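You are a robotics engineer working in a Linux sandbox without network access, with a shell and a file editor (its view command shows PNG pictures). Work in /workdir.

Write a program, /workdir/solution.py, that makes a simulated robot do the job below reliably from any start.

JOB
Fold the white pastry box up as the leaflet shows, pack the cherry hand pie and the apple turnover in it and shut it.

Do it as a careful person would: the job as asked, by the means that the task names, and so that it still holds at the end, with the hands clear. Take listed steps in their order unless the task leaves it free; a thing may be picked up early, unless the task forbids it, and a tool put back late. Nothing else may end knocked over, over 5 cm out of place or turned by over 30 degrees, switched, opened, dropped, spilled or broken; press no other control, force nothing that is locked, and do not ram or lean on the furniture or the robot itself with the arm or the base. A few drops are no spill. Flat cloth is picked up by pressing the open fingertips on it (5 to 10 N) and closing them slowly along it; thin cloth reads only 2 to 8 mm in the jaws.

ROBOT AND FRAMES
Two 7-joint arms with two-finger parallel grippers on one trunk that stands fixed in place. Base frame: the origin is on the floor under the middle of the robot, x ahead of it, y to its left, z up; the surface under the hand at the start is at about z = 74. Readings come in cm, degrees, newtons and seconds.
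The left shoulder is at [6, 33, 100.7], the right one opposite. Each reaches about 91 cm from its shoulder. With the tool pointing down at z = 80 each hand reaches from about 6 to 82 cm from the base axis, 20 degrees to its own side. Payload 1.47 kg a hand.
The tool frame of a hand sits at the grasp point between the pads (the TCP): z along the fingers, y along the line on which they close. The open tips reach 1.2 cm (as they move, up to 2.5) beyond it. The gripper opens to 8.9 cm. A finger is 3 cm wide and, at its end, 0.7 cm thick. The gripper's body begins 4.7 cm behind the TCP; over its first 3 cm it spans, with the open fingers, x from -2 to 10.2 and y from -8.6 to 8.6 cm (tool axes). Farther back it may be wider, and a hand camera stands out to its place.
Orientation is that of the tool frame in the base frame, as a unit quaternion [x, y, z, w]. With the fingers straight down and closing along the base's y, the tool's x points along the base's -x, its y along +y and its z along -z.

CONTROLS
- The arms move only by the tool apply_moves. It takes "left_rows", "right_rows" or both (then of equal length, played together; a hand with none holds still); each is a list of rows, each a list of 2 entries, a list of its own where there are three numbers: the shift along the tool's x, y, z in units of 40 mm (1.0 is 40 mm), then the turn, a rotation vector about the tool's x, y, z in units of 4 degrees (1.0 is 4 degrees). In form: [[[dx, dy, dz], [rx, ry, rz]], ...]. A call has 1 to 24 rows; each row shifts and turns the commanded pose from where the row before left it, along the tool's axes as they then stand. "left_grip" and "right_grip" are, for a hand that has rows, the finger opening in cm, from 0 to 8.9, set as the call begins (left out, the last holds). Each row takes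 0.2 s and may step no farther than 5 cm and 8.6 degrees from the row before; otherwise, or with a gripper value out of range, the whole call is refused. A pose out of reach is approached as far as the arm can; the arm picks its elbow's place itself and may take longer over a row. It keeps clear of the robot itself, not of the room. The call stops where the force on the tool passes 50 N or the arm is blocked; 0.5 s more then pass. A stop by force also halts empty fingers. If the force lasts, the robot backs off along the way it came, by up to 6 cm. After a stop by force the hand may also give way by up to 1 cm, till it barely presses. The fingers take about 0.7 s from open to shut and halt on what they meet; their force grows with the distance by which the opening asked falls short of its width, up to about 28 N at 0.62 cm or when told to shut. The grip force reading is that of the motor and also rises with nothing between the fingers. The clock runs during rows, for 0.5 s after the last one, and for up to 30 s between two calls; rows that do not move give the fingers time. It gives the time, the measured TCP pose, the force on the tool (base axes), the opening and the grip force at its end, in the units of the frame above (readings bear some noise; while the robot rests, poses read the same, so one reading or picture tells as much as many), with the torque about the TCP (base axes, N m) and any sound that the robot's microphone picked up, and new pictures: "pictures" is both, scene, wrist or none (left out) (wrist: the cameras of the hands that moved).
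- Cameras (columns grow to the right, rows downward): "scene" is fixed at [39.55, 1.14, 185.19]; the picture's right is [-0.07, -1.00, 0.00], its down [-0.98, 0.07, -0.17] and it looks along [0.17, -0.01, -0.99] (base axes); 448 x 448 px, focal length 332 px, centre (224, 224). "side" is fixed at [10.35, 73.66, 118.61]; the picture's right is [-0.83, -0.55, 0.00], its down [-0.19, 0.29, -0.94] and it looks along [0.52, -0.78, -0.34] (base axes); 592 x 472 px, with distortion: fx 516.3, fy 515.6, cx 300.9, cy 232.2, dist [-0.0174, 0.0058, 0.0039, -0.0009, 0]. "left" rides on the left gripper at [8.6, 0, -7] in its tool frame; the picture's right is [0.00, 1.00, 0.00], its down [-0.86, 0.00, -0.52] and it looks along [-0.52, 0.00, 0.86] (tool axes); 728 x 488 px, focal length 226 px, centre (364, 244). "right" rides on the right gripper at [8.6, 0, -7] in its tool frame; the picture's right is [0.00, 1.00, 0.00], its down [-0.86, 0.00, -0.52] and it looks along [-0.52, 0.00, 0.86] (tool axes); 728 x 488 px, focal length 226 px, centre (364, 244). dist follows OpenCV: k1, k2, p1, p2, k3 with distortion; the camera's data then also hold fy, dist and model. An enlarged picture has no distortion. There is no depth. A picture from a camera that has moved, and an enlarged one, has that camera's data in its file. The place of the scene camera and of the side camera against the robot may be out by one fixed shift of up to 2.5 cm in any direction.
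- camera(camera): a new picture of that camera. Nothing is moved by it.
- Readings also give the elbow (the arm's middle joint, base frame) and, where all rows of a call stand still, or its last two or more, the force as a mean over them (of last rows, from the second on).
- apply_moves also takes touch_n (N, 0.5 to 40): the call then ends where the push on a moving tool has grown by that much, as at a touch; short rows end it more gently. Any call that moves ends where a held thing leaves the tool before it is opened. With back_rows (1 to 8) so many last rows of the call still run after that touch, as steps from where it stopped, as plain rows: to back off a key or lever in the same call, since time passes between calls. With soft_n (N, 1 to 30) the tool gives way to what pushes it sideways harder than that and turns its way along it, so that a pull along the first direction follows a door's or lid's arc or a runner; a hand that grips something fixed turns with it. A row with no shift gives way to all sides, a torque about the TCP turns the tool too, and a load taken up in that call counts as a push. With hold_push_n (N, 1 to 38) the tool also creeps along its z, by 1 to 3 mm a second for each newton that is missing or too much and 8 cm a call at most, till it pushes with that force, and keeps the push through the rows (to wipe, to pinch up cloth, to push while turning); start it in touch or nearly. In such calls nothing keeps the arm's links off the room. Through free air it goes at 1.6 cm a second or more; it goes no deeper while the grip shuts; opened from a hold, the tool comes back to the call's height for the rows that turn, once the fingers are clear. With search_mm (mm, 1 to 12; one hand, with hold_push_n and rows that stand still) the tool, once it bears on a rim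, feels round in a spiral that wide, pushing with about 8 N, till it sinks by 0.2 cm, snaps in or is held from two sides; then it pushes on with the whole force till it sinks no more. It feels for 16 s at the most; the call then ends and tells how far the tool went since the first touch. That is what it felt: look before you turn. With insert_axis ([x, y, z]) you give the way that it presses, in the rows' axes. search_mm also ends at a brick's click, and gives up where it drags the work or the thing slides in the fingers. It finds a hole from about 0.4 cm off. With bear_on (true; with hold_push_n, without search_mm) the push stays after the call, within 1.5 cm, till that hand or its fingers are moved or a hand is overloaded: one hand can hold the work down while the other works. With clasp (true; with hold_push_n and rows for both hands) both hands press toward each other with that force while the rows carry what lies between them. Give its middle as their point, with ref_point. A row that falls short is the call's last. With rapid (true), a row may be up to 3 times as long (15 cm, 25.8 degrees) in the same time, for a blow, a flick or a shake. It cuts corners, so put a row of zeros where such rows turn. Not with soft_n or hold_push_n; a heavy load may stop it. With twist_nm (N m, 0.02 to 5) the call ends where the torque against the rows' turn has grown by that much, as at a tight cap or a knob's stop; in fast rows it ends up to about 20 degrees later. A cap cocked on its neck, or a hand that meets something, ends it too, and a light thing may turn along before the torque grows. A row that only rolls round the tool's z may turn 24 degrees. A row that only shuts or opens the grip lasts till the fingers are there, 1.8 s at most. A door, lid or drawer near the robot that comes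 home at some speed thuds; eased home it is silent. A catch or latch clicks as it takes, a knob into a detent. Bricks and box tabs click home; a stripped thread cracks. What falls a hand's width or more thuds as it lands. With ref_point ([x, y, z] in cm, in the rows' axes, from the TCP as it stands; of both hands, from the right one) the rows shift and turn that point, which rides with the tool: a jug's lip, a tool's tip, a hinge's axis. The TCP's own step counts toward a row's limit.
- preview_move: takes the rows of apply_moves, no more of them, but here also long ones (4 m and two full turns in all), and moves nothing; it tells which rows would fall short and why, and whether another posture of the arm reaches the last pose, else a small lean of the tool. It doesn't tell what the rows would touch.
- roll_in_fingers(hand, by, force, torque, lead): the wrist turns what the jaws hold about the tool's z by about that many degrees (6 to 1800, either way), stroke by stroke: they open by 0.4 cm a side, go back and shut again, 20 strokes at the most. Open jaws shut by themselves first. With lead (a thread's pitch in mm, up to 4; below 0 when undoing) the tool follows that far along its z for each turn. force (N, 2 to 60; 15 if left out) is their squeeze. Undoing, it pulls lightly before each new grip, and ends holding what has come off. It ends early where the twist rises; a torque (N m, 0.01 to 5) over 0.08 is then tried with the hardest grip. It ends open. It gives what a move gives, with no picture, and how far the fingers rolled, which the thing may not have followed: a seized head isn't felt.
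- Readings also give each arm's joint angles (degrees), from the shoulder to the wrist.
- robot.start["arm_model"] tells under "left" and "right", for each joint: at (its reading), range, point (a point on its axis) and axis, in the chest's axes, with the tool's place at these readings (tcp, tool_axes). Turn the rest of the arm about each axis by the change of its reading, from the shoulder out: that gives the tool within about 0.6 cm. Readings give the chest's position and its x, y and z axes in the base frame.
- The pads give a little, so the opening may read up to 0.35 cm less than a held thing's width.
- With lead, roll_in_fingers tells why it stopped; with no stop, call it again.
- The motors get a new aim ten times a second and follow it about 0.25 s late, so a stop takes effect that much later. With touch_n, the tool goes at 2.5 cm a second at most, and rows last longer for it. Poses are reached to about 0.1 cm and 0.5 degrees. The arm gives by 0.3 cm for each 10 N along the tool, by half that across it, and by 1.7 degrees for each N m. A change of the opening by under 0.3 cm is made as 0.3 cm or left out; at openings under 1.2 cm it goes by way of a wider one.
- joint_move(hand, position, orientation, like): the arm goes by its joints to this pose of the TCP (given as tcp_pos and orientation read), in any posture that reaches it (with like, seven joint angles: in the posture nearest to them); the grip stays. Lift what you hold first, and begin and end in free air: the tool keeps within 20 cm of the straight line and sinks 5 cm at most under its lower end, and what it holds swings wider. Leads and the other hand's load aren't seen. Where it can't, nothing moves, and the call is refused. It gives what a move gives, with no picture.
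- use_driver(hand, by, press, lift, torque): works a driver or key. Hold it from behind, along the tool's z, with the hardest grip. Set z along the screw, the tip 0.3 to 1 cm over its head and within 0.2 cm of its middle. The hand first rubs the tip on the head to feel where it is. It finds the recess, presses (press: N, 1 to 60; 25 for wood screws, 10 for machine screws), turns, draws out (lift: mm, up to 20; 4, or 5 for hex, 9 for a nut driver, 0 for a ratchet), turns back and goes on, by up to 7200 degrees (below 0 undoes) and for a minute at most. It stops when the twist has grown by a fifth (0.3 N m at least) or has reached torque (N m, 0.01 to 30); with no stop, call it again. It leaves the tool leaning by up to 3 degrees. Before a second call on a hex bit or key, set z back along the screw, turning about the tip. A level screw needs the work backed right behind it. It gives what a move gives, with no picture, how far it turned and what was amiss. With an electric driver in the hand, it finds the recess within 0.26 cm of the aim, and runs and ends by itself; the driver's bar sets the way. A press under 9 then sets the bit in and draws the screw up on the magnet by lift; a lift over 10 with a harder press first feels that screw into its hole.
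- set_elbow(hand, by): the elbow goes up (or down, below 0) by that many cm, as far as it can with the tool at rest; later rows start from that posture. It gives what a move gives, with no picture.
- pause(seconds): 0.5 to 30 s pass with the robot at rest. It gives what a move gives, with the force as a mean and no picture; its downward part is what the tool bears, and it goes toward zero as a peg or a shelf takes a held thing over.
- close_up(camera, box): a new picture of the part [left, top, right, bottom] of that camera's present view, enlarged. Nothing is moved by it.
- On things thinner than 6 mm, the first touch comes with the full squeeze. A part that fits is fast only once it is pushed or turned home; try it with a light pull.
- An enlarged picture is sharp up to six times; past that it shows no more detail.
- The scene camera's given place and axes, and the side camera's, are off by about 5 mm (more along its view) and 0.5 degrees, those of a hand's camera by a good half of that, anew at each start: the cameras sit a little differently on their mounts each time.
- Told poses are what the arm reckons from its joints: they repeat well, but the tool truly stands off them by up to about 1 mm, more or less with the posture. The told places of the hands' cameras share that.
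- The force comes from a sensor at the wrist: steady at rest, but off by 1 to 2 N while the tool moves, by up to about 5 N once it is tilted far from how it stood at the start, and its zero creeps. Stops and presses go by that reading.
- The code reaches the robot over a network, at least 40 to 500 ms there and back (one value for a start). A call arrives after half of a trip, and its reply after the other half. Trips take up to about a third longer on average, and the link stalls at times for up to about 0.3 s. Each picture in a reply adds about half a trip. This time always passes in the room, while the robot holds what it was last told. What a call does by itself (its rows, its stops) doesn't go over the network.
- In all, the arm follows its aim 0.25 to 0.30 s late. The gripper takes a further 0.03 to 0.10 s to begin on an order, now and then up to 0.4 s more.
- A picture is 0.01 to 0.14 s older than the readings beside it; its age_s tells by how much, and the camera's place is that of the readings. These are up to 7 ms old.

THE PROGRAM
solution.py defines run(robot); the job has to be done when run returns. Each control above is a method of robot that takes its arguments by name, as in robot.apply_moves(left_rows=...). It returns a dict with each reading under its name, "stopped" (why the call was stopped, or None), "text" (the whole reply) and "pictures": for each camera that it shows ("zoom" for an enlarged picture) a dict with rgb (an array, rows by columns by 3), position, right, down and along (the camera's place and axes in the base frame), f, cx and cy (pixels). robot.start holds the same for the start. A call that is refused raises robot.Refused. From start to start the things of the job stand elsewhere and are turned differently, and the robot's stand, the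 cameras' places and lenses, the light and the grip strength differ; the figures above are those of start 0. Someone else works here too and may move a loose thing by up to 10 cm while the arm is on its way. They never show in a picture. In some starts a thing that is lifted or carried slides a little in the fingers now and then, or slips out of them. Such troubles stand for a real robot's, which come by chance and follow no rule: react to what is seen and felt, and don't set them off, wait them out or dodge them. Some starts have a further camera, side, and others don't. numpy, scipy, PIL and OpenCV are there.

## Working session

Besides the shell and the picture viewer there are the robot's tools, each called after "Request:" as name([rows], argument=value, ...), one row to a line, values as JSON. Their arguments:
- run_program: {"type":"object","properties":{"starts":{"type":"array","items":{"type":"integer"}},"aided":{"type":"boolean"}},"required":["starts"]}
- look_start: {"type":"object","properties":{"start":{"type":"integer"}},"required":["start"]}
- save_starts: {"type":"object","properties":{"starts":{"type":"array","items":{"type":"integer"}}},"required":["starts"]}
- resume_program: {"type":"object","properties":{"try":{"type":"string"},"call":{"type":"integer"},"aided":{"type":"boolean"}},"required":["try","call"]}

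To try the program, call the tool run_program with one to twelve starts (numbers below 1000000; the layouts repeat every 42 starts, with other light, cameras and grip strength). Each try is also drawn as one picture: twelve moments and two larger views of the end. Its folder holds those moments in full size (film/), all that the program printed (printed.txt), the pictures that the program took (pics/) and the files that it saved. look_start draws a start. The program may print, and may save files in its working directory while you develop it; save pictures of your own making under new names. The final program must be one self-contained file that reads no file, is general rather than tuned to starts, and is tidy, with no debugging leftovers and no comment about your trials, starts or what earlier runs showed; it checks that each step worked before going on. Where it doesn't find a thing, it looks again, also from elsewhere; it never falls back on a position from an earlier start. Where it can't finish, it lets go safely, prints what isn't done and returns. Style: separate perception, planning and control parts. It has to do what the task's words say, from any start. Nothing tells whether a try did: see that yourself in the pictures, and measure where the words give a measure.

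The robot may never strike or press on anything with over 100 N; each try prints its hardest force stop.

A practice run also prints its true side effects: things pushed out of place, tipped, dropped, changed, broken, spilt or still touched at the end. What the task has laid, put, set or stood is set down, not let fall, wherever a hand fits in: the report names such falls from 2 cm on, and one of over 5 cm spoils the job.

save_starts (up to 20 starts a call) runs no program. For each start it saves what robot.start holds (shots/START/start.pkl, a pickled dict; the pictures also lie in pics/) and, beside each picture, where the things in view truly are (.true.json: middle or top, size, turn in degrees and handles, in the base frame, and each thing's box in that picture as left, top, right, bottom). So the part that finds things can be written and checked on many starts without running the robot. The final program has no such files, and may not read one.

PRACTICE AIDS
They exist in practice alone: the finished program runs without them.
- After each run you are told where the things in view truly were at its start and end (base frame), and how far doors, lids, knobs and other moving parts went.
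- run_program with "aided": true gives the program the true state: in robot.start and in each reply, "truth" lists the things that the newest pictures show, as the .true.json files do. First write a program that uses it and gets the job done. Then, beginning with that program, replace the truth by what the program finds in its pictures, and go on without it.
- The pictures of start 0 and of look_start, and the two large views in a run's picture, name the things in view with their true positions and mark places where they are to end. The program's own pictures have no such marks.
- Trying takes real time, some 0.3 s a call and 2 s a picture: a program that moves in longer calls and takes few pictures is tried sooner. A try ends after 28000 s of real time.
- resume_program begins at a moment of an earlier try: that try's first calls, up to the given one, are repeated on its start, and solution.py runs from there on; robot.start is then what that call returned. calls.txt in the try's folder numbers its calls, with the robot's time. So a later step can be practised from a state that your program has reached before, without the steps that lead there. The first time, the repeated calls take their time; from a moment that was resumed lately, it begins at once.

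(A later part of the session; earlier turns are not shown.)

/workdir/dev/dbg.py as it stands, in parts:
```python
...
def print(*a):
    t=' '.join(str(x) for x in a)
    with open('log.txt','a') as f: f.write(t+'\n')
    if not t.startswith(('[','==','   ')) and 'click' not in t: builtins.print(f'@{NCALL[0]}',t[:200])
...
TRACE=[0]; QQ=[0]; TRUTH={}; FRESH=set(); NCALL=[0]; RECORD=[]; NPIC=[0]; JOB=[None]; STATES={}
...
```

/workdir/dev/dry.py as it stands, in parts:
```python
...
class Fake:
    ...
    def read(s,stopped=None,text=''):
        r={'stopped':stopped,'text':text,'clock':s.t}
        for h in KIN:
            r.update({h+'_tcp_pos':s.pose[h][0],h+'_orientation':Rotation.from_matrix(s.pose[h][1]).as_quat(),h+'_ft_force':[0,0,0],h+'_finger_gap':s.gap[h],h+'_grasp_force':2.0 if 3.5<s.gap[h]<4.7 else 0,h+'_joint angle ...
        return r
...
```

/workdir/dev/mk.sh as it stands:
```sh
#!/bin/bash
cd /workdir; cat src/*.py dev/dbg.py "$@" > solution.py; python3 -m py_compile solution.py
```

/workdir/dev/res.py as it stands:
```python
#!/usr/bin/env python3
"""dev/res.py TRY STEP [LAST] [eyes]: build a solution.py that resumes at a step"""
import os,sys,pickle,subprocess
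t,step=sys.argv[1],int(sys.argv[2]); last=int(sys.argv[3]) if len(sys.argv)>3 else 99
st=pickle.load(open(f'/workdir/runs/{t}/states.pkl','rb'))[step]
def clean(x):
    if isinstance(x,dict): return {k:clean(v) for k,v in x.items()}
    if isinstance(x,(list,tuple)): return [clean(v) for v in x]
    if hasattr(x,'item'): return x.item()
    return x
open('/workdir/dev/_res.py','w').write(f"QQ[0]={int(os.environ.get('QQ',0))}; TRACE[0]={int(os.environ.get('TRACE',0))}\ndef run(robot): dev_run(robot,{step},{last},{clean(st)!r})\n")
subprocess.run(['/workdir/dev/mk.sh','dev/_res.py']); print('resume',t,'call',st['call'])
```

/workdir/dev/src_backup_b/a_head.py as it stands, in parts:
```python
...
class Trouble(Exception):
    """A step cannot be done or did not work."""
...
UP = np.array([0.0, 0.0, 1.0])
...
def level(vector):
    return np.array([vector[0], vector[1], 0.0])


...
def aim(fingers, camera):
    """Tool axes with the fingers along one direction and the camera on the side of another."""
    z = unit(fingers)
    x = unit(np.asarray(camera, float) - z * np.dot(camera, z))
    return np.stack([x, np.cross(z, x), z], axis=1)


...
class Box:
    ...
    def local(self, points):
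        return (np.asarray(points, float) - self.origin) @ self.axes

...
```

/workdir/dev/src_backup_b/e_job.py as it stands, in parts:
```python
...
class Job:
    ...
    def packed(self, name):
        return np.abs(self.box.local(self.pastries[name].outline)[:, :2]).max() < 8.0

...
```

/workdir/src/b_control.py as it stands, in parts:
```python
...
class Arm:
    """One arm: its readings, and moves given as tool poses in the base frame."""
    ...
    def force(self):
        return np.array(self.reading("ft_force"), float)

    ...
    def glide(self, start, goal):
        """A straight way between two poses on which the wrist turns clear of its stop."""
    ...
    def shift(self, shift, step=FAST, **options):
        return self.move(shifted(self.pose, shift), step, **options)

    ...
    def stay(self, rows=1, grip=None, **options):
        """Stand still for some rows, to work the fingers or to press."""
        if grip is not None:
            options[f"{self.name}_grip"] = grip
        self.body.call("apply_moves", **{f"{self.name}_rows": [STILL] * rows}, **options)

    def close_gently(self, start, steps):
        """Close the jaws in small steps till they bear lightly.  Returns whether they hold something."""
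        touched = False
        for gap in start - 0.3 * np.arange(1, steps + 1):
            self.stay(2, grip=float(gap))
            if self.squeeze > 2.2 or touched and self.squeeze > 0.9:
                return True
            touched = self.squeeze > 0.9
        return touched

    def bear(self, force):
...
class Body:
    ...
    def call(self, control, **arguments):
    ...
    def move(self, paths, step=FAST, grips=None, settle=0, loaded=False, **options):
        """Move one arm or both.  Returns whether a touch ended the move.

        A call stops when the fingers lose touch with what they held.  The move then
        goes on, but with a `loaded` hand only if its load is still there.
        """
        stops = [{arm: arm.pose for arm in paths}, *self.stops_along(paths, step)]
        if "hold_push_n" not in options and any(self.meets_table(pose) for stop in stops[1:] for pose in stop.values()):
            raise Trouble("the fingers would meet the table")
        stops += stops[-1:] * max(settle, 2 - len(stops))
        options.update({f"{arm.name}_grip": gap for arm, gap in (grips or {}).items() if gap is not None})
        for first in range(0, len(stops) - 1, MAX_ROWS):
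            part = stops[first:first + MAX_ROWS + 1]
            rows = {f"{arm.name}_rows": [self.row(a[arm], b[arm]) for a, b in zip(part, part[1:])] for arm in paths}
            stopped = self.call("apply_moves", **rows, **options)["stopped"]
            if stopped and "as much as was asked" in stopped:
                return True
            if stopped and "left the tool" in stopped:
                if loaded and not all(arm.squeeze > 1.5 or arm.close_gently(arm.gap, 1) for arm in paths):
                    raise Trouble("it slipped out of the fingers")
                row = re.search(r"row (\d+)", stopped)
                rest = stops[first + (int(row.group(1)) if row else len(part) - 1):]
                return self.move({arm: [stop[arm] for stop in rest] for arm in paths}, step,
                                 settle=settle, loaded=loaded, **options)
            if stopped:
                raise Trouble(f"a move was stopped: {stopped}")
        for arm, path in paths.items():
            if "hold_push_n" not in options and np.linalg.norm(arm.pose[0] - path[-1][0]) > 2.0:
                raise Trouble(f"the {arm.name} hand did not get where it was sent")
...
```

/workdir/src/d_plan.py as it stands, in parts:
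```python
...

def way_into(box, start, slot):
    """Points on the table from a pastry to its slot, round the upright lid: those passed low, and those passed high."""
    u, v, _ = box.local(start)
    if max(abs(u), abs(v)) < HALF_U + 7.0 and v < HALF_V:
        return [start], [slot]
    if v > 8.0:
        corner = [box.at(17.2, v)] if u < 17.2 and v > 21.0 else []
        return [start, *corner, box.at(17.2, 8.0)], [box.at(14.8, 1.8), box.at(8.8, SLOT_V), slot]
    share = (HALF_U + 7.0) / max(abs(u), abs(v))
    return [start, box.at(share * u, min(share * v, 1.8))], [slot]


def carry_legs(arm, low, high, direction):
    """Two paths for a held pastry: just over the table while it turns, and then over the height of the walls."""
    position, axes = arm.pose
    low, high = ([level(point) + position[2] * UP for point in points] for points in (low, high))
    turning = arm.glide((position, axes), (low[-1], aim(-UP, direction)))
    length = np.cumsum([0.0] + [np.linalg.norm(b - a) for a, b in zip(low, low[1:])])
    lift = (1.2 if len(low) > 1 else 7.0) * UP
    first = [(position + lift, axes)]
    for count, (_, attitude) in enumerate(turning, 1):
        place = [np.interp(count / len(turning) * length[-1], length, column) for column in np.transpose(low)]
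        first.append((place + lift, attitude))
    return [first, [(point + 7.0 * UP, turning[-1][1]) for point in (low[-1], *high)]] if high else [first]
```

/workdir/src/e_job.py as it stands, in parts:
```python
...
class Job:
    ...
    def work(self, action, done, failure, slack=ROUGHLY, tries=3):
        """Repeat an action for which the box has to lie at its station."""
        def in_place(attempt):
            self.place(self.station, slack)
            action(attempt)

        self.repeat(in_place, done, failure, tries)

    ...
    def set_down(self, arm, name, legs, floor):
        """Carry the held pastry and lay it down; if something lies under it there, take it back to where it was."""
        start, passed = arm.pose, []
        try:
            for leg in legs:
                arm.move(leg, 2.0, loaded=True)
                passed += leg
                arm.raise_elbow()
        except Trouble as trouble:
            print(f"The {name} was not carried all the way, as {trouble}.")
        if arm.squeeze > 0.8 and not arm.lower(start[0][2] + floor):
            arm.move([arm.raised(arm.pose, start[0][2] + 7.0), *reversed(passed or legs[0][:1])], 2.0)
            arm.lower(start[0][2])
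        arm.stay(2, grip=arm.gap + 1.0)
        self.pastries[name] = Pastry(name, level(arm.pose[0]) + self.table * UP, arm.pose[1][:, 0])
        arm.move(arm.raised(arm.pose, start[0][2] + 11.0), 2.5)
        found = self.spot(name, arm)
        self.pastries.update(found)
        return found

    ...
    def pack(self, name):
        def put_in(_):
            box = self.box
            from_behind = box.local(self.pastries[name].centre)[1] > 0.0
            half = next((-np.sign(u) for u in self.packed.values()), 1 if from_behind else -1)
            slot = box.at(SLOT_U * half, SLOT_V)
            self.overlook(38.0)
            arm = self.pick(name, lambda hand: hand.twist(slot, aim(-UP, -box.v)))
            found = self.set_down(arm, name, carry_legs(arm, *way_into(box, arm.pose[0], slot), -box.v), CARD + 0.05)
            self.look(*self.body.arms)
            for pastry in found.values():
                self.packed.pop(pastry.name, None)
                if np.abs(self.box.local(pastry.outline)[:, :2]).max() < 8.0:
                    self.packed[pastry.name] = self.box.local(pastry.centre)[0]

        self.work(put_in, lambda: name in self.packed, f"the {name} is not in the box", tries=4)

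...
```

```bash
cd /workdir; sed -n 1,22p runs/057_start6/log.txt | cut -c1-170; TRACE=1 dev/res.py 056_start4 10 10
```

```text
== 10 packing the apple turnover @351
   352 R tip [ 2.1 43.9 35.9] f [ 0.5  0.2 -1.3] gap 0.00/21.5 n=8 F tip [  2.6 -32.2  35.9] f [-0.2  0.1 -0.8] gap 0.00/22.7 n=8 
[353] joint_move right [ 49 -59 -37 138 -46  64  28] -> [ 2 18 -1 76  0 85  4] dt 2.8 
   354 F tip [ 18.7 -26.3  10.1] f [-0.4  0.1 -1.1] gap 7.19/0.0 n=6 
[355] pastries a [ 62.8 -32.1] -4 err 0.4 +2
   356 F tip [ 19.  -26.2   7.2] f [-0.4  0.3 -0.6] gap 7.19/0.1 n=2 
   357 F tip [ 19.  -26.3   0.2] f [-0.3  0.2 -1. ] gap 7.19/0.1 n=12 
   358 F tip [ 19.  -26.3   0.2] f [-0.3  0.1 -0.8] gap 5.80/0.2 n=2 
   359 F tip [ 19.  -26.3   0.2] f [-0.3  0.3 -0.9] gap 5.49/0.6 n=2 
   360 F tip [ 19.  -26.3   0.2] f [-0.3  0.1 -0.9] gap 5.21/0.1 n=2 
   361 F tip [ 19.  -26.3   0.2] f [-0.4 -0.1 -0.5] gap 4.84/1.4 n=2 
   362 F tip [ 18.9 -26.3   0.2] f [-0.6 -0.   1.6] gap 4.65/3.2 n=2 
   363 F tip [ 11.6 -16.1   1.4] f [-0.2  0.1 -1.7] gap 4.65/2.8 n=16 
   364 F tip [-3.5 -0.7  7.2] f [-0.5  0.2 -1.4] gap 4.65/2.7 n=14 
   365 F tip [-3.5 -0.7  0.4] f [-0.5  0.5 -0.2] gap 4.65/3.2 n=12 
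   366 F tip [-3.6 -0.7  0.4] f [-0.5  0.4 -1.1] gap 5.61/0.1 n=2 
   367 F tip [-3.5 -0.8 11.2] f [-0.3  0.3 -0.9] gap 5.61/0.0 n=5 
[368] pastries c [47.4 -6.3] 86 err 0.2 -4 a [40.4 -6.3] -90 err 0.2 +1
   369 R tip [-1.6 20.  30.6] f [ 1.1 -0.1 -1. ] gap 0.00/21.3 n=18 F tip [ -1.7 -21.   30.5] f [-0.4  0.1 -0.8] gap 0.00/22.5 n=18 
[371] 895s lr (43.9,-5.8,90) NS=92 FS=89 NFE=90 FFE=90 NBE=94 FBE=91 FW=89 WT=88 IW=91 BW=46 LID=35 FL=59 NW=95 FWG=96 | q 0.96 err -0.17 +0.11 -0.3  cpu 0.1
DONE
resume 056_start4 call 359
```

```bash
cd /workdir; ls runs | tail -3; TRACE=1 dev/res.py 056_start4 10 10; sed -n 359,380p runs/056_start4/calls.txt
```

```text
056_start5
056_start6
057_start6
resume 056_start4 call 359
359 932.5 s camera
360 935.6 s apply_moves
361 939.3 s joint_move
362 941.7 s apply_moves
363 942.2 s camera
364 944.5 s apply_moves
365 948.3 s apply_moves
366 949.9 s apply_moves
367 951.4 s apply_moves
368 952.9 s apply_moves
369 954.9 s apply_moves
370 957.5 s apply_moves
371 961.4 s apply_moves
372 963.0 s apply_moves
373 964.4 s apply_moves
374 965.0 s camera
375 970.8 s apply_moves
376 971.3 s camera
377 972.0 s camera
378 972.8 s camera
379 977.9 s apply_moves
380 978.4 s camera
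```

Request:
resume_program(try="056_start4", call=359, aided=true)

```text
start 4: the program ran to its end; ended at 976 s after 19 calls; force stops 0; side effects: none; picture: runs/058_start4/film.png
truly, at the start (base frame, cm): white pastry box middle [57.3, 5.6, 74.1], turned 1.0 degrees; cherry hand pie middle [65.4, 49.8, 75.0], turned 150.0 degrees; white pastry box inside top [57.3, 5.7, 74.2], turned 1.0 degrees; apple turnover middle [78.4, -24.9, 75.0], turned -129.0 degrees
truly, at the end (base frame, cm): white pastry box middle [48.5, -1.8, 74.1], turned 0.0 degrees; cherry hand pie middle [52.1, -2.2, 75.2], turned 90.0 degrees; white pastry box inside top [48.5, -1.6, 74.2], turned 0.0 degrees; apple turnover middle [45.0, -2.6, 75.2], turned -90.0 degrees; white pastry box lid flap middle [48.5, 12.0, 96.4], turned to 58.3 degrees (shut 90.0, open 0.0); white pastry box lid middle [48.5, 12.4, 86.4], turned to 35.8 degrees (shut 90.0, open 0.0); white pastry box left lid wing middle [40.0, 10.4, 87.2], turned to 94.6 degrees (shut 90.0, open 0.0); white pastry box right lid wing middle [57.1, 10.3, 87.2], turned to 95.9 degrees (shut 90.0, open 0.0); white pastry box wall top middle [48.4, -10.5, 79.5], turned to 85.6 degrees (shut 90.0, open 0.0); white pastry box front wall middle [48.4, -10.7, 76.8], turned to 89.5 degrees (shut 90.0, open 0.0); white pastry box back wall middle [48.5, 9.1, 76.0], turned to 45.1 degrees (shut 90.0, open 0.0); white pastry box inner wall middle [48.4, -10.2, 76.9], turned to 93.6 degrees (shut 90.0, open 0.0); white pastry box left back ear middle [42.3, 6.8, 76.7], turned to 93.0 degrees (shut 90.0, open 0.0); white pastry box left front ear middle [42.3, -10.5, 76.7], turned to 89.6 degrees (shut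 90.0, open 0.0); white pastry box right front ear middle [54.5, -10.5, 76.7], turned to 89.6 degrees (shut 90.0, open 0.0); white pastry box right back ear middle [54.7, 6.8, 76.7], turned to 92.9 degrees (shut 90.0, open 0.0)
truly, parts that move: white pastry box left lid wing turns from 90 (shut) to 0 (open) degrees: 0 at the start, 0 to 170 on the way, 94.6 at the end; white pastry box left back ear turns from 90 (shut) to 0 (open) degrees: 0 at the start, -80.4 to 166.5 on the way, 93 at the end; white pastry box lid turns from 90 (shut) to 0 (open) degrees: 0 at the start, -2.3 to 69.1 on the way, 35.8 at the end; white pastry box lid flap turns from 90 (shut) to 0 (open) degrees: 0 at the start, 0 to 109.9 on the way, 58.3 at the end; white pastry box back wall turns from 90 (shut) to 0 (open) degrees: -0 at the start, -0 to 90.5 on the way, 45.1 at the end; white pastry box right lid wing turns from 90 (shut) to 0 (open) degrees: 0 at the start, 0 to 169 on the way, 95.9 at the end; white pastry box left side turns from 90 (shut) to 0 (open) degrees: 0 at the start, 0 to 163.9 on the way, 91.2 at the end; white pastry box inner wall turns from 90 (shut) to 0 (open) degrees: -0 at the start, -1.7 to 141.6 on the way, 93.6 at the end
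@378 DONE
```

```bash
cd /workdir; sed -n 1,20p runs/058_start4/log.txt | cut -c1-170; sed -n 359,380p runs/058_start4/calls.txt | tr '\n' ';'
```

```text
== 10 packing the apple turnover @359
   360 R tip [-2.1 39.7 36. ] f [ 0.3 -1.4 -0.2] gap 0.00/22.9 n=7 F tip [ -2.2 -36.4  35.9] f [-0.4 -0.6 -0.4] gap 0.00/22.9 n=7 
[361] joint_move right [  5 -43 -12 141  -6  48  -3] -> [  7  28  -1  63   0  90 125] dt 3.7 
   362 F tip [ 22.3 -24.4  10.1] f [-0.4 -0.3 -0.5] gap 7.21/0.1 n=6 
[363] pastries a [ 71.3 -26. ] -117 err 0.5 +3
   364 F tip [ 22.8 -24.4   7.3] f [ 0.1 -0.4 -0.1] gap 7.21/0.0 n=2 
   365 F tip [ 22.8 -24.5   0.1] f [-0.6 -0.4  0. ] gap 7.21/0.0 n=12 
   366 F tip [ 22.8 -24.5   0.2] f [-0.3 -0.2 -0.1] gap 5.81/0.2 n=2 
   367 F tip [ 22.8 -24.5   0.2] f [-0.3 -0.3 -0.2] gap 5.51/0.1 n=2 
   368 F tip [ 22.8 -24.5   0.2] f [-0.2 -0.4 -0.1] gap 5.20/0.1 n=2 
   369 F tip [ 22.8 -24.5   0.2] f [-0.4 -0.2  0.5] gap 4.76/2.5 n=2 
   370 F tip [ 14.9 -16.2   1.3] f [-0.6 -0.3 -0.8] gap 4.76/1.4 n=7 
   371 F tip [-3.6 -0.7  7.3] f [-0.3 -0.4 -0.5] gap 4.76/1.2 n=16 
   372 F tip [-3.5 -0.7  0.4] f [-0.4 -0.2 -0.5] gap 4.76/0.9 n=12 
   373 F tip [-3.5 -0.7  0.4] f [-0.4 -0.2 -0.1] gap 5.71/0.0 n=2 
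   374 F tip [-3.6 -0.8 11.2] f [-0.4 -0.1  0.2] gap 5.71/0.1 n=5 
[375] pastries c [52.3 -2.2] 92 err 0.2 +2 a [45.3 -2.4] -90 err 0.4 +0
   376 R tip [-1.5 20.1 30.5] f [ 0.1 -0.8  0.1] gap 0.00/22.7 n=18 F tip [ -1.5 -21.   30.4] f [-0.2 -0.3 -0.4] gap 0.00/20.2 n=18 
[378] 975s lr (48.5,-1.6,90) NS=90 FS=92 NFE=90 FFE=90 NBE=94 FBE=92 FW=90 WT=89 IW=90 BW=45 LID=37 FL=59 NW=93 FWG=96 | q 0.94 err -0.00 +0.18 +0.1  cpu 0.1
DONE
359 932.5 s camera;360 935.5 s apply_moves;361 939.2 s joint_move;362 941.6 s apply_moves;363 942.1 s camera;364 944.4 s apply_moves;365 948.3 s apply_moves;366 949.9 s apply_moves;367 951.4 s apply_moves;368 952.9 s apply_moves;369 954.4 s apply_moves;370 956.8 s apply_moves;371 961.1 s apply_moves;372 964.9 s apply_moves;373 966.5 s apply_moves;374 968.6 s apply_moves;375 969.1 s camera;376 974.6 s apply_moves;377 975.0 s camera;378 975.7 s camera;
```

```bash
cd /workdir; dev/res.py 056_start4 10 10; cat >> dev/_res.py <<'E'
def _cg(self,start,steps):
    for gap in np.arange(5.5,3.0,-0.3):
        self.stay(2,grip=float(gap)); a=(self.gap,self.squeeze)
        r=[]
        for k in range(3):
            self.stay(2); r.append(f"{self.gap:.2f}/{self.squeeze:.1f}")
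        print(f"   cmd {gap:.1f}: {a[0]:.2f}/{a[1]:.1f} then",*r,f"fz {self.force[2]:.1f}")
        if self.squeeze>4.3: break
    self.shift(1.2*UP,1.0); print(f"   lifted {self.gap:.2f}/{self.squeeze:.1f}")
    return True
Arm.close_gently=_cg
TRACE[0]=0
E
dev/mk.sh dev/_res.py
```

```text
resume 056_start4 call 359
```

Request:
resume_program(try="056_start4", call=359, aided=true)

```text
start 4: the program ran to its end; ended at 1001 s after 36 calls; force stops 0; side effects: none; picture: runs/059_start4/film.png
truly, at the start (base frame, cm): white pastry box middle [57.3, 5.6, 74.1], turned 1.0 degrees; cherry hand pie middle [65.4, 49.8, 75.0], turned 150.0 degrees; white pastry box inside top [57.3, 5.7, 74.2], turned 1.0 degrees; apple turnover middle [78.4, -24.9, 75.0], turned -129.0 degrees
truly, at the end (base frame, cm): white pastry box middle [48.5, -1.8, 74.1], turned 0.0 degrees; cherry hand pie middle [52.1, -2.2, 75.2], turned 90.0 degrees; white pastry box inside top [48.5, -1.6, 74.2], turned 0.0 degrees; apple turnover middle [45.1, -2.5, 75.2], turned -89.0 degrees; white pastry box lid flap middle [48.5, 12.0, 96.4], turned to 58.3 degrees (shut 90.0, open 0.0); white pastry box lid middle [48.5, 12.4, 86.4], turned to 35.8 degrees (shut 90.0, open 0.0); white pastry box left lid wing middle [40.0, 10.4, 87.2], turned to 94.6 degrees (shut 90.0, open 0.0); white pastry box right lid wing middle [57.1, 10.2, 87.2], turned to 95.9 degrees (shut 90.0, open 0.0); white pastry box wall top middle [48.4, -10.5, 79.5], turned to 85.6 degrees (shut 90.0, open 0.0); white pastry box front wall middle [48.4, -10.7, 76.8], turned to 89.5 degrees (shut 90.0, open 0.0); white pastry box back wall middle [48.5, 9.1, 76.0], turned to 45.1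 degrees (shut 90.0, open 0.0); white pastry box inner wall middle [48.4, -10.2, 76.9], turned to 93.6 degrees (shut 90.0, open 0.0); white pastry box left back ear middle [42.3, 6.8, 76.7], turned to 93.0 degrees (shut 90.0, open 0.0); white pastry box right front ear middle [54.5, -10.5, 76.7], turned to 89.6 degrees (shut 90.0, open 0.0); white pastry box right back ear middle [54.7, 6.8, 76.7], turned to 92.9 degrees (shut 90.0, open 0.0); white pastry box left side middle [39.4, -1.7, 76.8], turned to 91.2 degrees (shut 90.0, open 0.0)
truly, parts that move: white pastry box lid flap turns from 90 (shut) to 0 (open) degrees: 58.3 at the start, 58.3 to 58.3 on the way, 58.3 at the end; white pastry box lid turns from 90 (shut) to 0 (open) degrees: 35.8 at the start, 35.8 to 35.8 on the way, 35.8 at the end; white pastry box left lid wing turns from 90 (shut) to 0 (open) degrees: 94.6 at the start, 94.6 to 94.6 on the way, 94.6 at the end; white pastry box right lid wing turns from 90 (shut) to 0 (open) degrees: 95.9 at the start, 95.9 to 95.9 on the way, 95.9 at the end; white pastry box wall top turns from 90 (shut) to 0 (open) degrees: 85.6 at the start, 85.6 to 85.6 on the way, 85.6 at the end; white pastry box back wall turns from 90 (shut) to 0 (open) degrees: 45.1 at the start, 45.1 to 45.1 on the way, 45.1 at the end; white pastry box front wall turns from 90 (shut) to 0 (open) degrees: 89.5 at the start, 89.5 to 89.5 on the way, 89.5 at the end; white pastry box inner wall turns from 90 (shut) to 0 (open) degrees: 93.6 at the start, 93.6 to 93.6 on the way, 93.6 at the end
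@395 DONE
```

```bash
cd /workdir; cat runs/059_start4/log.txt | cut -c1-170
```

```text
== 10 packing the apple turnover @359
[361] joint_move right [  5 -43 -11 141  -6  48  -3] -> [  7  28  -1  63   0  90 125] dt 3.7 
[363] pastries a [ 71.2 -26.2] -117 err 0.3 +3
   cmd 5.5: 5.51/0.3 then 5.51/0.1 5.51/0.1 5.51/0.0 fz 0.3
   cmd 5.2: 5.20/0.0 then 5.20/0.1 5.20/0.1 5.20/0.0 fz 0.3
   cmd 4.9: 4.96/1.9 then 4.93/0.3 4.93/0.7 4.93/0.8 fz 0.0
   cmd 4.6: 4.62/3.0 then 4.62/3.0 4.62/2.4 4.62/2.1 fz 0.9
   cmd 4.3: 4.39/4.5 then 4.39/4.3 4.39/4.4 4.39/4.7 fz 0.7
   lifted 4.39/4.4
[392] pastries c [52.4 -2.3] 92 err 0.3 +2 a [45.4 -2.4] -90 err 0.3 -1
[395] 1000s lr (48.5,-1.6,90) NS=90 FS=92 NFE=90 FFE=90 NBE=94 FBE=92 FW=90 WT=89 IW=90 BW=45 LID=37 FL=59 NW=93 FWG=96 | q 0.94 err +0.03 +0.16 +0.1  cpu 0.1
DONE
```

```bash
cd /workdir; python3 - <<'E'
def sub(path,old,new):
    s=open(path).read(); assert s.count(old)==1,(path,old[:60],s.count(old)); open(path,'w').write(s.replace(old,new))
B='src/b_control.py'; D='src/d_plan.py'; E='src/e_job.py'
sub(B,'''        """Close the jaws in small steps till they bear lightly.  Returns whether they hold something."""
        touched = False
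        for gap in start - 0.3 * np.arange(1, steps + 1):
            self.stay(2, grip=float(gap))
            if self.squeeze > 2.2 or touched and self.squeeze > 0.9:
                return True
            touched = self.squeeze > 0.9
        return touched
''','''        """Close the jaws in small steps till, once settled, they bear lightly.  Returns whether they hold something."""
        for gap in start - 0.3 * np.arange(1, steps + 1):
            self.stay(2, grip=float(gap))
            if self.squeeze > 0.9:
                self.stay(3)
                if self.squeeze > 2.4:
                    break
        return self.squeeze > 0.9

    def keeps_hold(self):
        """Whether the load is still in the jaws; a grip that has slackened is drawn up."""
        return self.squeeze > 1.5 or self.close_gently(self.gap, 1)
''')
sub(B,'''        A call stops when the fingers lose touch with what they held.  The move then
        goes on, but with a `loaded` hand only if its load is still there.
''','''        A call stops when the fingers lose touch with what they held, and the move then
        goes on.  A `loaded` hand is checked for its load after each call.
''')
sub(B,'''            if stopped and "left the tool" in stopped:
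                if loaded and not all(arm.squeeze > 1.5 or arm.close_gently(arm.gap, 1) for arm in paths):
                    raise Trouble("it slipped out of the fingers")
''','''            if loaded and not all(arm.keeps_hold() for arm in paths):
                raise Trouble("it slipped out of the fingers")
            if stopped and "left the tool" in stopped:
''')
s=open(D).read()
a=s.index('def carry_legs(')
s=s[:a]+'''def carry_legs(arm, low, high, direction):
    """The paths of a held pastry: off the table, just over it while turning, and then at the height of the walls."""
    position, axes = arm.pose
    low, high = ([level(point) + position[2] * UP for point in points] for points in (low, high))
    attitudes = [attitude for _, attitude in arm.glide((position, axes), (low[-1], aim(-UP, direction)))]
    length = np.cumsum([0.0] + [np.linalg.norm(b - a) for a, b in zip(low, low[1:])])
    places = np.transpose([np.interp(np.linspace(0.0, length[-1], len(attitudes) + 1), length, column)
                           for column in np.transpose(low)]) + (1.2 if len(low) > 1 else 7.0) * UP
    legs = [[(position + 1.2 * UP, axes)], list(zip(places, [axes, *attitudes]))]
    return legs + [[(point + 7.0 * UP, attitudes[-1]) for point in (low[-1], *high)]] if high else legs


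'''
open(D,'w').write(s)
sub(E,'''*reversed(passed or legs[0][:1])], 2.0)''','''*reversed(passed)], 2.0)''')
sub(E,'''            for pastry in found.values():
                self.packed.pop(pastry.name, None)
                if np.abs(self.box.local(pastry.outline)[:, :2]).max() < 8.0:
                    self.packed[pastry.name] = self.box.local(pastry.centre)[0]
''','''            if lies_inside(self.box, found[name]):
                self.packed.update({other: self.box.local(pastry.centre)[0] for other, pastry in found.items()})
                self.packed = {other: u for other, u in self.packed.items()
                               if other not in found or lies_inside(self.box, found[other])}
''')
sub(D,'''def way_into(''','''def lies_inside(box, pastry):
    """Whether a pastry lies in the tray, clear of where the wings and the flap come down."""
    return np.abs(box.local(pastry.outline)[:, :2]).max() < 8.0


def way_into(''')
s=open(E).read()
old=s[s.index("            if lies_inside(self.box, found[name]):"):s.index("        self.work(put_in")]
s=s.replace(old,'''            if lies_inside(self.box, found[name]):
                for other, pastry in found.items():
                    self.packed.pop(other, None)
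                    if lies_inside(self.box, pastry):
                        self.packed[other] = self.box.local(pastry.centre)[0]

''')
open(E,'w').write(s)
E
dev/mk.sh dev/aided.py
```

```text
(no output)
```

Request:
run_program(starts=[7,8,9,11,12], aided=true)

```text
start 7: the program ran to its end; ended at 935 s after 406 calls; force stops 0; side effects: none; picture: runs/060_start7/film.png
truly, at the start (base frame, cm): white pastry box middle [51.2, 2.9, 74.1], turned 6.0 degrees; cherry hand pie middle [69.5, 39.6, 75.0], turned 132.0 degrees; white pastry box inside top [51.2, 3.0, 74.2], turned 6.0 degrees; apple turnover middle [67.6, -33.4, 75.0], turned -74.0 degrees; white pastry box left front ear middle [40.7, -9.9, 74.1], turned to -0.0 degrees (shut 90.0, open 0.0); white pastry box inner wall middle [53.0, -14.5, 74.1], turned to -0.0 degrees (shut 90.0, open 0.0); white pastry box wall top middle [52.7, -11.6, 74.1], turned to -0.0 degrees (shut 90.0, open 0.0); white pastry box front wall middle [52.4, -8.7, 74.1], turned to -0.0 degrees (shut 90.0, open 0.0); white pastry box left lid wing middle [38.1, 25.1, 74.1], turned to 0.0 degrees (shut 90.0, open 0.0); white pastry box left back ear middle [38.4, 13.3, 74.1], turned to 0.0 degrees (shut 90.0, open 0.0); white pastry box lid middle [48.9, 25.8, 74.1], turned to 0.0 degrees (shut 90.0, open 0.0); white pastry box back wall middle [50.1, 14.5, 74.1], turned to -0.0 degrees (shut 90.0, open 0.0); white pastry box left side middle [39.5, 1.7, 74.1], turned to 0.0 degrees (shut 90.0, open 0.0); white pastry box lid flap middle [47.9, 36.6, 74.1], turned to 0.0 degrees (shut 90.0, open 0.0); white pastry box right lid wing middle [59.8, 27.2, 74.1], turned to 0.0 degrees (shut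 90.0, open 0.0); white pastry box right front ear middle [64.1, -7.5, 74.1], turned to -0.0 degrees (shut 90.0, open 0.0)
truly, at the end (base frame, cm): white pastry box middle [44.1, -6.2, 74.1], turned 0.0 degrees; cherry hand pie middle [47.6, -7.0, 75.2], turned 90.0 degrees; white pastry box inside top [44.1, -6.1, 74.2], turned 0.0 degrees; apple turnover middle [40.4, -6.8, 75.2], turned -90.0 degrees; white pastry box wall top middle [44.1, -14.9, 79.5], turned to 87.1 degrees (shut 90.0, open 0.0); white pastry box back wall middle [44.2, 2.9, 76.8], turned to 87.8 degrees (shut 90.0, open 0.0); white pastry box front wall middle [44.1, -15.2, 76.8], turned to 89.5 degrees (shut 90.0, open 0.0); white pastry box inner wall middle [44.1, -14.6, 76.9], turned to 92.1 degrees (shut 90.0, open 0.0); white pastry box lid flap middle [44.1, -14.3, 77.0], turned to 87.0 degrees (shut 90.0, open 0.0); white pastry box left back ear middle [38.0, 2.6, 76.7], turned to 89.8 degrees (shut 90.0, open 0.0); white pastry box left front ear middle [38.0, -14.9, 76.7], turned to 89.6 degrees (shut 90.0, open 0.0); white pastry box right back ear middle [50.4, 2.5, 76.8], turned to 89.6 degrees (shut 90.0, open 0.0); white pastry box right front ear middle [50.3, -15.0, 76.8], turned to 89.6 degrees (shut 90.0, open 0.0); white pastry box lid middle [44.1, -5.6, 79.4], turned to 93.0 degrees (shut 90.0, open 0.0); white pastry box left lid wing middle [35.5, -5.9, 77.2], turned to 94.2 degrees (shut 90.0, open 0.0); white pastry box left side middle [35.1, -6.1, 76.8], turned to 90.9 degrees (shut 90.0, open 0.0)
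truly, parts that move: white pastry box left front ear turns from 90 (shut) to 0 (open) degrees: -0 at the start, -77.4 to 149.2 on the way, 89.6 at the end; white pastry box inner wall turns from 90 (shut) to 0 (open) degrees: -0 at the start, -0.2 to 138.4 on the way, 92.1 at the end; white pastry box wall top turns from 90 (shut) to 0 (open) degrees: -0 at the start, -0.1 to 90.1 on the way, 87.1 at the end; white pastry box front wall turns from 90 (shut) to 0 (open) degrees: -0 at the start, -0 to 90.6 on the way, 89.5 at the end; white pastry box left lid wing turns from 90 (shut) to 0 (open) degrees: 0 at the start, 0 to 170.3 on the way, 94.2 at the end; white pastry box left back ear turns from 90 (shut) to 0 (open) degrees: 0 at the start, -81.3 to 167.9 on the way, 89.8 at the end; white pastry box lid turns from 90 (shut) to 0 (open) degrees: 0 at the start, -2.1 to 93 on the way, 93 at the end; white pastry box back wall turns from 90 (shut) to 0 (open) degrees: -0 at the start, -0.1 to 90.5 on the way, 87.8 at the end
@406 DONE

start 8: the program ran to its end; ended at 910 s after 417 calls; force stops 0; side effects: none; picture: runs/060_start8/film.png
truly, at the start (base frame, cm): white pastry box middle [51.9, -3.9, 74.1], turned 3.0 degrees; cherry hand pie middle [53.0, 41.3, 75.0], turned 20.0 degrees; white pastry box inside top [51.9, -3.8, 74.2], turned 3.0 degrees; apple turnover middle [54.6, -31.4, 75.0], turned 36.0 degrees; white pastry box lid flap middle [50.3, 29.9, 74.1], turned to 0.0 degrees (shut 90.0, open 0.0); white pastry box lid middle [50.8, 19.1, 74.1], turned to 0.0 degrees (shut 90.0, open 0.0); white pastry box left lid wing middle [39.9, 19.0, 74.1], turned to 0.0 degrees (shut 90.0, open 0.0); white pastry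 box right lid wing middle [61.7, 20.0, 74.1], turned to 0.0 degrees (shut 90.0, open 0.0); white pastry box back wall middle [51.4, 7.8, 74.1], turned to -0.0 degrees (shut 90.0, open 0.0); white pastry box left back ear middle [39.6, 7.2, 74.1], turned to 0.0 degrees (shut 90.0, open 0.0); white pastry box right back ear middle [63.1, 8.3, 74.1], turned to 0.0 degrees (shut 90.0, open 0.0); white pastry box left side middle [40.1, -4.4, 74.1], turned to 0.0 degrees (shut 90.0, open 0.0); leaflet middle [84.0, 23.7, 87.3], turned -94.0 degrees; white pastry box right side middle [63.7, -3.3, 74.1], turned to 0.0 degrees (shut 90.0, open 0.0)
truly, at the end (base frame, cm): white pastry box middle [44.1, -6.9, 74.1], turned -1.0 degrees; cherry hand pie middle [47.7, -7.7, 75.2], turned -91.0 degrees; white pastry box inside top [44.1, -6.8, 74.2], turned -1.0 degrees; apple turnover middle [40.5, -7.6, 75.2], turned 89.0 degrees; white pastry box wall top middle [43.9, -15.6, 79.5], turned to 87.2 degrees (shut 90.0, open 0.0); white pastry box back wall middle [44.2, 2.2, 76.8], turned to 87.9 degrees (shut 90.0, open 0.0); white pastry box front wall middle [43.9, -15.9, 76.8], turned to 89.5 degrees (shut 90.0, open 0.0); white pastry box inner wall middle [43.9, -15.4, 76.9], turned to 92.0 degrees (shut 90.0, open 0.0); white pastry box left back ear middle [38.0, 2.0, 76.8], turned to 89.5 degrees (shut 90.0, open 0.0); white pastry box lid flap middle [43.9, -15.0, 76.8], turned to 86.5 degrees (shut 90.0, open 0.0); white pastry box left front ear middle [37.8, -15.5, 76.8], turned to 89.6 degrees (shut 90.0, open 0.0); white pastry box right back ear middle [50.5, 1.7, 76.8], turned to 89.6 degrees (shut 90.0, open 0.0); white pastry box right front ear middle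 [50.1, -15.7, 76.8], turned to 89.6 degrees (shut 90.0, open 0.0); white pastry box lid middle [44.1, -6.3, 79.3], turned to 93.4 degrees (shut 90.0, open 0.0); white pastry box left lid wing middle [35.5, -6.5, 77.1], turned to 94.1 degrees (shut 90.0, open 0.0); white pastry box left side middle [35.0, -6.7, 76.8], turned to 90.4 degrees (shut 90.0, open 0.0)
truly, parts that move: white pastry box lid flap turns from 90 (shut) to 0 (open) degrees: 0 at the start, 0 to 110.1 on the way, 86.5 at the end; white pastry box lid turns from 90 (shut) to 0 (open) degrees: 0 at the start, -2.1 to 93.4 on the way, 93.4 at the end; white pastry box left lid wing turns from 90 (shut) to 0 (open) degrees: 0 at the start, 0 to 170.7 on the way, 94.1 at the end; white pastry box right lid wing turns from 90 (shut) to 0 (open) degrees: 0 at the start, 0 to 170 on the way, 93.9 at the end; white pastry box back wall turns from 90 (shut) to 0 (open) degrees: -0 at the start, -0 to 90.5 on the way, 87.9 at the end; white pastry box left back ear turns from 90 (shut) to 0 (open) degrees: 0 at the start, -82 to 164.6 on the way, 89.5 at the end; white pastry box right back ear turns from 90 (shut) to 0 (open) degrees: 0 at the start, -78.1 to 168.7 on the way, 89.6 at the end; white pastry box left side turns from 90 (shut) to 0 (open) degrees: 0 at the start, 0 to 164.4 on the way, 90.4 at the end
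@364   !! 364 left hand out of reach, : row 1
@417 DONE

start 9: the program ran to its end; ended at 1256 s after 577 calls; force stops 0; side effects: apple turnover was let fall 4 cm into its place; picture: runs/060_start9/film.png
truly, at the start (base frame, cm): white pastry box middle [62.1, 12.3, 74.1], turned 6.0 degrees; cherry hand pie middle [81.1, 45.8, 75.0], turned -148.0 degrees; white pastry box inside top [62.1, 12.4, 74.2], turned 6.0 degrees; apple turnover middle [56.6, -17.5, 75.0], turned -88.0 degrees; white pastry box left front ear middle [51.6, -0.5, 74.1], turned to -0.0 degrees (shut 90.0, open 0.0); white pastry box left side middle [50.4, 11.1, 74.1], turned to 0.0 degrees (shut 90.0, open 0.0); white pastry box wall top middle [63.6, -2.2, 74.1], turned to -0.0 degrees (shut 90.0, open 0.0); white pastry box inner wall middle [63.9, -5.1, 74.1], turned to -0.0 degrees (shut 90.0, open 0.0); white pastry box front wall middle [63.3, 0.7, 74.1], turned to -0.0 degrees (shut 90.0, open 0.0); white pastry box left back ear middle [49.2, 22.6, 74.1], turned to 0.0 degrees (shut 90.0, open 0.0); white pastry box right front ear middle [75.0, 1.9, 74.1], turned to -0.0 degrees (shut 90.0, open 0.0); white pastry box back wall middle [60.9, 23.9, 74.1], turned to -0.0 degrees (shut 90.0, open 0.0); white pastry box right side middle [73.9, 13.5, 74.1], turned to 0.0 degrees (shut 90.0, open 0.0)
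truly, at the end (base frame, cm): white pastry box middle [52.0, 2.8, 74.1], turned 5.0 degrees; cherry hand pie middle [55.5, 2.6, 75.2], turned -85.0 degrees; white pastry box inside top [51.9, 2.9, 74.2], turned 5.0 degrees; apple turnover middle [54.0, -3.0, 76.5], turned -28.0 degrees; white pastry box lid flap middle [50.8, 16.3, 96.4], turned to 58.2 degrees (shut 90.0, open 0.0); white pastry box lid middle [50.8, 16.8, 86.5], turned to 36.2 degrees (shut 90.0, open 0.0); white pastry box left lid wing middle [42.4, 14.0, 87.2], turned to 94.5 degrees (shut 90.0, open 0.0); white pastry box right lid wing middle [59.4, 15.5, 87.2], turned to 95.9 degrees (shut 90.0, open 0.0); white pastry box wall top middle [52.7, -5.9, 79.5], turned to 85.5 degrees (shut 90.0, open 0.0); white pastry box back wall middle [51.0, 13.6, 76.0], turned to 45.3 degrees (shut 90.0, open 0.0); white pastry box front wall middle [52.7, -6.1, 76.8], turned to 89.5 degrees (shut 90.0, open 0.0); white pastry box inner wall middle [52.7, -5.6, 76.9], turned to 93.7 degrees (shut 90.0, open 0.0); white pastry box left back ear middle [45.0, 11.0, 76.8], turned to 90.5 degrees (shut 90.0, open 0.0); white pastry box left front ear middle [46.5, -6.4, 76.8], turned to 89.6 degrees (shut 90.0, open 0.0); white pastry box right back ear middle [57.5, 12.0, 76.8], turned to 90.3 degrees (shut 90.0, open 0.0); white pastry box right front ear middle [58.9, -5.4, 76.8], turned to 89.6 degrees (shut 90.0, open 0.0)
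truly, parts that move: white pastry box left front ear turns from 90 (shut) to 0 (open) degrees: -0 at the start, -75.9 to 148.2 on the way, 89.6 at the end; white pastry box left side turns from 90 (shut) to 0 (open) degrees: 0 at the start, 0 to 163.5 on the way, 89.1 at the end; white pastry box wall top turns from 90 (shut) to 0 (open) degrees: -0 at the start, -0.8 to 88.5 on the way, 85.5 at the end; white pastry box inner wall turns from 90 (shut) to 0 (open) degrees: -0 at the start, -0.9 to 137.3 on the way, 93.7 at the end; white pastry box front wall turns from 90 (shut) to 0 (open) degrees: -0 at the start, -0 to 90.5 on the way, 89.5 at the end; white pastry box left back ear turns from 90 (shut) to 0 (open) degrees: 0 at the start, -79.3 to 166.5 on the way, 90.5 at the end; white pastry box right front ear turns from 90 (shut) to 0 (open) degrees: -0 at the start, -72.6 to 147.6 on the way, 89.6 at the end; white pastry box back wall turns from 90 (shut) to 0 (open) degrees: -0 at the start, -0 to 90.5 on the way, 45.3 at the end
@413 The apple turnover was not carried all the way, as it slipped out of the fingers.
@466 Trying again, as the apple turnover cannot be taken up.
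@516 Trying again, as the apple turnover cannot be taken up.
@566 Trying again, as the apple turnover cannot be taken up.
@577 STOPPED the apple turnover is not in the box

start 11: the program ran to its end; ended at 926 s after 408 calls; force stops 0; side effects: none; picture: runs/060_start11/film.png
truly, at the start (base frame, cm): white pastry box middle [60.0, -0.3, 74.1], turned 6.0 degrees; cherry hand pie middle [81.0, 34.7, 75.0], turned 165.0 degrees; white pastry box inside top [60.0, -0.2, 74.2], turned 6.0 degrees; apple turnover middle [60.2, -41.3, 75.0], turned -155.0 degrees; white pastry box lid middle [57.7, 22.6, 74.1], turned to 0.0 degrees (shut 90.0, open 0.0); white pastry box right lid wing middle [68.5, 24.1, 74.1], turned to 0.0 degrees (shut 90.0, open 0.0); white pastry box back wall middle [58.8, 11.3, 74.1], turned to -0.0 degrees (shut 90.0, open 0.0); white pastry box lid flap middle [56.6, 33.4, 74.1], turned to 0.0 degrees (shut 90.0, open 0.0); white pastry box right back ear middle [70.6, 12.4, 74.1], turned to 0.0 degrees (shut 90.0, open 0.0); white pastry box left lid wing middle [46.8, 21.8, 74.1], turned to 0.0 degrees (shut 90.0, open 0.0); white pastry box left front ear middle [49.5, -13.1, 74.1], turned to -0.0 degrees (shut 90.0, open 0.0); white pastry box left back ear middle [47.1, 10.1, 74.1], turned to 0.0 degrees (shut 90.0, open 0.0); white pastry box left side middle [48.3, -1.5, 74.1], turned to 0.0 degrees (shut 90.0, open 0.0); white pastry box right side middle [71.8, 0.9, 74.1], turned to 0.0 degrees (shut 90.0, open 0.0); white pastry box wall top middle [61.5, -14.8, 74.1], turned to -0.0 degrees (shut 90.0, open 0.0); white pastry box front wall middle [61.2, -11.9, 74.1], turned to -0.0 degrees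 (shut 90.0, open 0.0)
truly, at the end (base frame, cm): white pastry box middle [48.4, -2.0, 74.1], turned 0.0 degrees; cherry hand pie middle [51.9, -2.7, 75.2], turned 90.0 degrees; white pastry box inside top [48.4, -1.9, 74.2], turned 0.0 degrees; apple turnover middle [44.8, -2.6, 75.2], turned 90.0 degrees; white pastry box wall top middle [48.4, -10.8, 79.5], turned to 83.8 degrees (shut 90.0, open 0.0); white pastry box back wall middle [48.3, 7.0, 76.8], turned to 87.9 degrees (shut 90.0, open 0.0); white pastry box front wall middle [48.4, -11.0, 76.8], turned to 89.5 degrees (shut 90.0, open 0.0); white pastry box left back ear middle [42.2, 6.7, 76.7], turned to 89.6 degrees (shut 90.0, open 0.0); white pastry box inner wall middle [48.4, -10.5, 76.9], turned to 95.4 degrees (shut 90.0, open 0.0); white pastry box lid flap middle [48.4, -10.1, 76.9], turned to 86.7 degrees (shut 90.0, open 0.0); white pastry box left front ear middle [42.3, -10.8, 76.7], turned to 89.6 degrees (shut 90.0, open 0.0); white pastry box right back ear middle [54.6, 6.7, 76.8], turned to 89.6 degrees (shut 90.0, open 0.0); white pastry box right front ear middle [54.6, -10.7, 76.8], turned to 89.6 degrees (shut 90.0, open 0.0); white pastry box lid middle [48.4, -1.5, 79.3], turned to 93.2 degrees (shut 90.0, open 0.0); white pastry box left lid wing middle [39.8, -1.8, 77.2], turned to 95.2 degrees (shut 90.0, open 0.0); white pastry box left side middle [39.3, -2.1, 76.8], turned to 91.2 degrees (shut 90.0, open 0.0)
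truly, parts that move: white pastry box lid turns from 90 (shut) to 0 (open) degrees: 0 at the start, -2.2 to 93.2 on the way, 93.2 at the end; white pastry box right lid wing turns from 90 (shut) to 0 (open) degrees: 0 at the start, 0 to 170.5 on the way, 95 at the end; white pastry box back wall turns from 90 (shut) to 0 (open) degrees: -0 at the start, -0 to 90.5 on the way, 87.9 at the end; white pastry box lid flap turns from 90 (shut) to 0 (open) degrees: 0 at the start, 0 to 110.3 on the way, 86.7 at the end; white pastry box right back ear turns from 90 (shut) to 0 (open) degrees: 0 at the start, -76.7 to 167.9 on the way, 89.6 at the end; white pastry box left lid wing turns from 90 (shut) to 0 (open) degrees: 0 at the start, 0 to 172 on the way, 95.2 at the end; white pastry box left front ear turns from 90 (shut) to 0 (open) degrees: -0 at the start, -78.7 to 146.2 on the way, 89.6 at the end; white pastry box left back ear turns from 90 (shut) to 0 (open) degrees: 0 at the start, -82 to 163.4 on the way, 89.6 at the end
@408 DONE

start 12: the program ran to its end; ended at 895 s after 418 calls; force stops 0; side effects: none; picture: runs/060_start12/film.png
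truly, at the start (base frame, cm): white pastry box middle [50.0, -9.5, 74.1], turned -20.0 degrees; cherry hand pie middle [53.5, 33.6, 75.0], turned 104.0 degrees; white pastry box inside top [50.0, -9.4, 74.2], turned -20.0 degrees; apple turnover middle [61.5, -35.1, 75.0], turned -127.0 degrees; white pastry box lid flap middle [61.8, 22.2, 74.1], turned to 0.0 degrees (shut 90.0, open 0.0); white pastry box lid middle [58.0, 12.0, 74.1], turned to 0.0 degrees (shut 90.0, open 0.0); white pastry box left lid wing middle [47.9, 16.2, 74.1], turned to 0.0 degrees (shut 90.0, open 0.0); leaflet middle [86.9, 18.4, 87.3], turned -87.0 degrees; white pastry box right lid wing middle [68.3, 8.6, 74.1], turned to 0.0 degrees (shut 90.0, open 0.0); white pastry box back wall middle [54.0, 1.4, 74.1], turned to -0.0 degrees (shut 90.0, open 0.0); white pastry box left back ear middle [43.0, 5.5, 74.1], turned to 0.0 degrees (shut 90.0, open 0.0); white pastry box right back ear middle [65.1, -2.7, 74.1], turned to 0.0 degrees (shut 90.0, open 0.0); white pastry box left side middle [38.9, -5.4, 74.1], turned to 0.0 degrees (shut 90.0, open 0.0)
truly, at the end (base frame, cm): white pastry box middle [44.0, -6.4, 74.1], turned 0.0 degrees; cherry hand pie middle [47.7, -7.1, 75.2], turned 89.0 degrees; white pastry box inside top [44.0, -6.3, 74.2], turned 0.0 degrees; apple turnover middle [40.5, -7.0, 75.2], turned -90.0 degrees; white pastry box wall top middle [44.0, -15.2, 79.5], turned to 87.1 degrees (shut 90.0, open 0.0); white pastry box back wall middle [44.1, 2.6, 76.8], turned to 87.9 degrees (shut 90.0, open 0.0); white pastry box front wall middle [44.0, -15.4, 76.8], turned to 89.5 degrees (shut 90.0, open 0.0); white pastry box inner wall middle [44.0,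 -14.9, 76.9], turned to 92.1 degrees (shut 90.0, open 0.0); white pastry box left back ear middle [37.9, 2.3, 76.7], turned to 89.6 degrees (shut 90.0, open 0.0); white pastry box lid flap middle [44.0, -14.6, 76.7], turned to 86.2 degrees (shut 90.0, open 0.0); white pastry box left front ear middle [37.8, -15.2, 76.7], turned to 89.6 degrees (shut 90.0, open 0.0); white pastry box right back ear middle [50.3, 2.3, 76.8], turned to 89.6 degrees (shut 90.0, open 0.0); white pastry box right front ear middle [50.2, -15.2, 76.8], turned to 89.6 degrees (shut 90.0, open 0.0); white pastry box lid middle [44.0, -5.9, 79.3], turned to 93.7 degrees (shut 90.0, open 0.0); white pastry box left lid wing middle [35.4, -6.2, 77.1], turned to 93.9 degrees (shut 90.0, open 0.0); white pastry box left side middle [35.0, -6.4, 76.8], turned to 91.1 degrees (shut 90.0, open 0.0)
truly, parts that move: white pastry box lid flap turns from 90 (shut) to 0 (open) degrees: 0 at the start, 0 to 109.4 on the way, 86.2 at the end; white pastry box lid turns from 90 (shut) to 0 (open) degrees: 0 at the start, -2.1 to 93.7 on the way, 93.7 at the end; white pastry box left lid wing turns from 90 (shut) to 0 (open) degrees: 0 at the start, 0 to 170.1 on the way, 93.9 at the end; white pastry box right lid wing turns from 90 (shut) to 0 (open) degrees: 0 at the start, 0 to 170.3 on the way, 94.1 at the end; white pastry box back wall turns from 90 (shut) to 0 (open) degrees: -0 at the start, -0.2 to 90.5 on the way, 87.9 at the end; white pastry box left back ear turns from 90 (shut) to 0 (open) degrees: 0 at the start, -82 to 164.2 on the way, 89.6 at the end; white pastry box right back ear turns from 90 (shut) to 0 (open) degrees: 0 at the start, -76.4 to 167.5 on the way, 89.6 at the end; white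 pastry box left side turns from 90 (shut) to 0 (open) degrees: 0 at the start, 0 to 164.5 on the way, 91.1 at the end
@418 DONE
```

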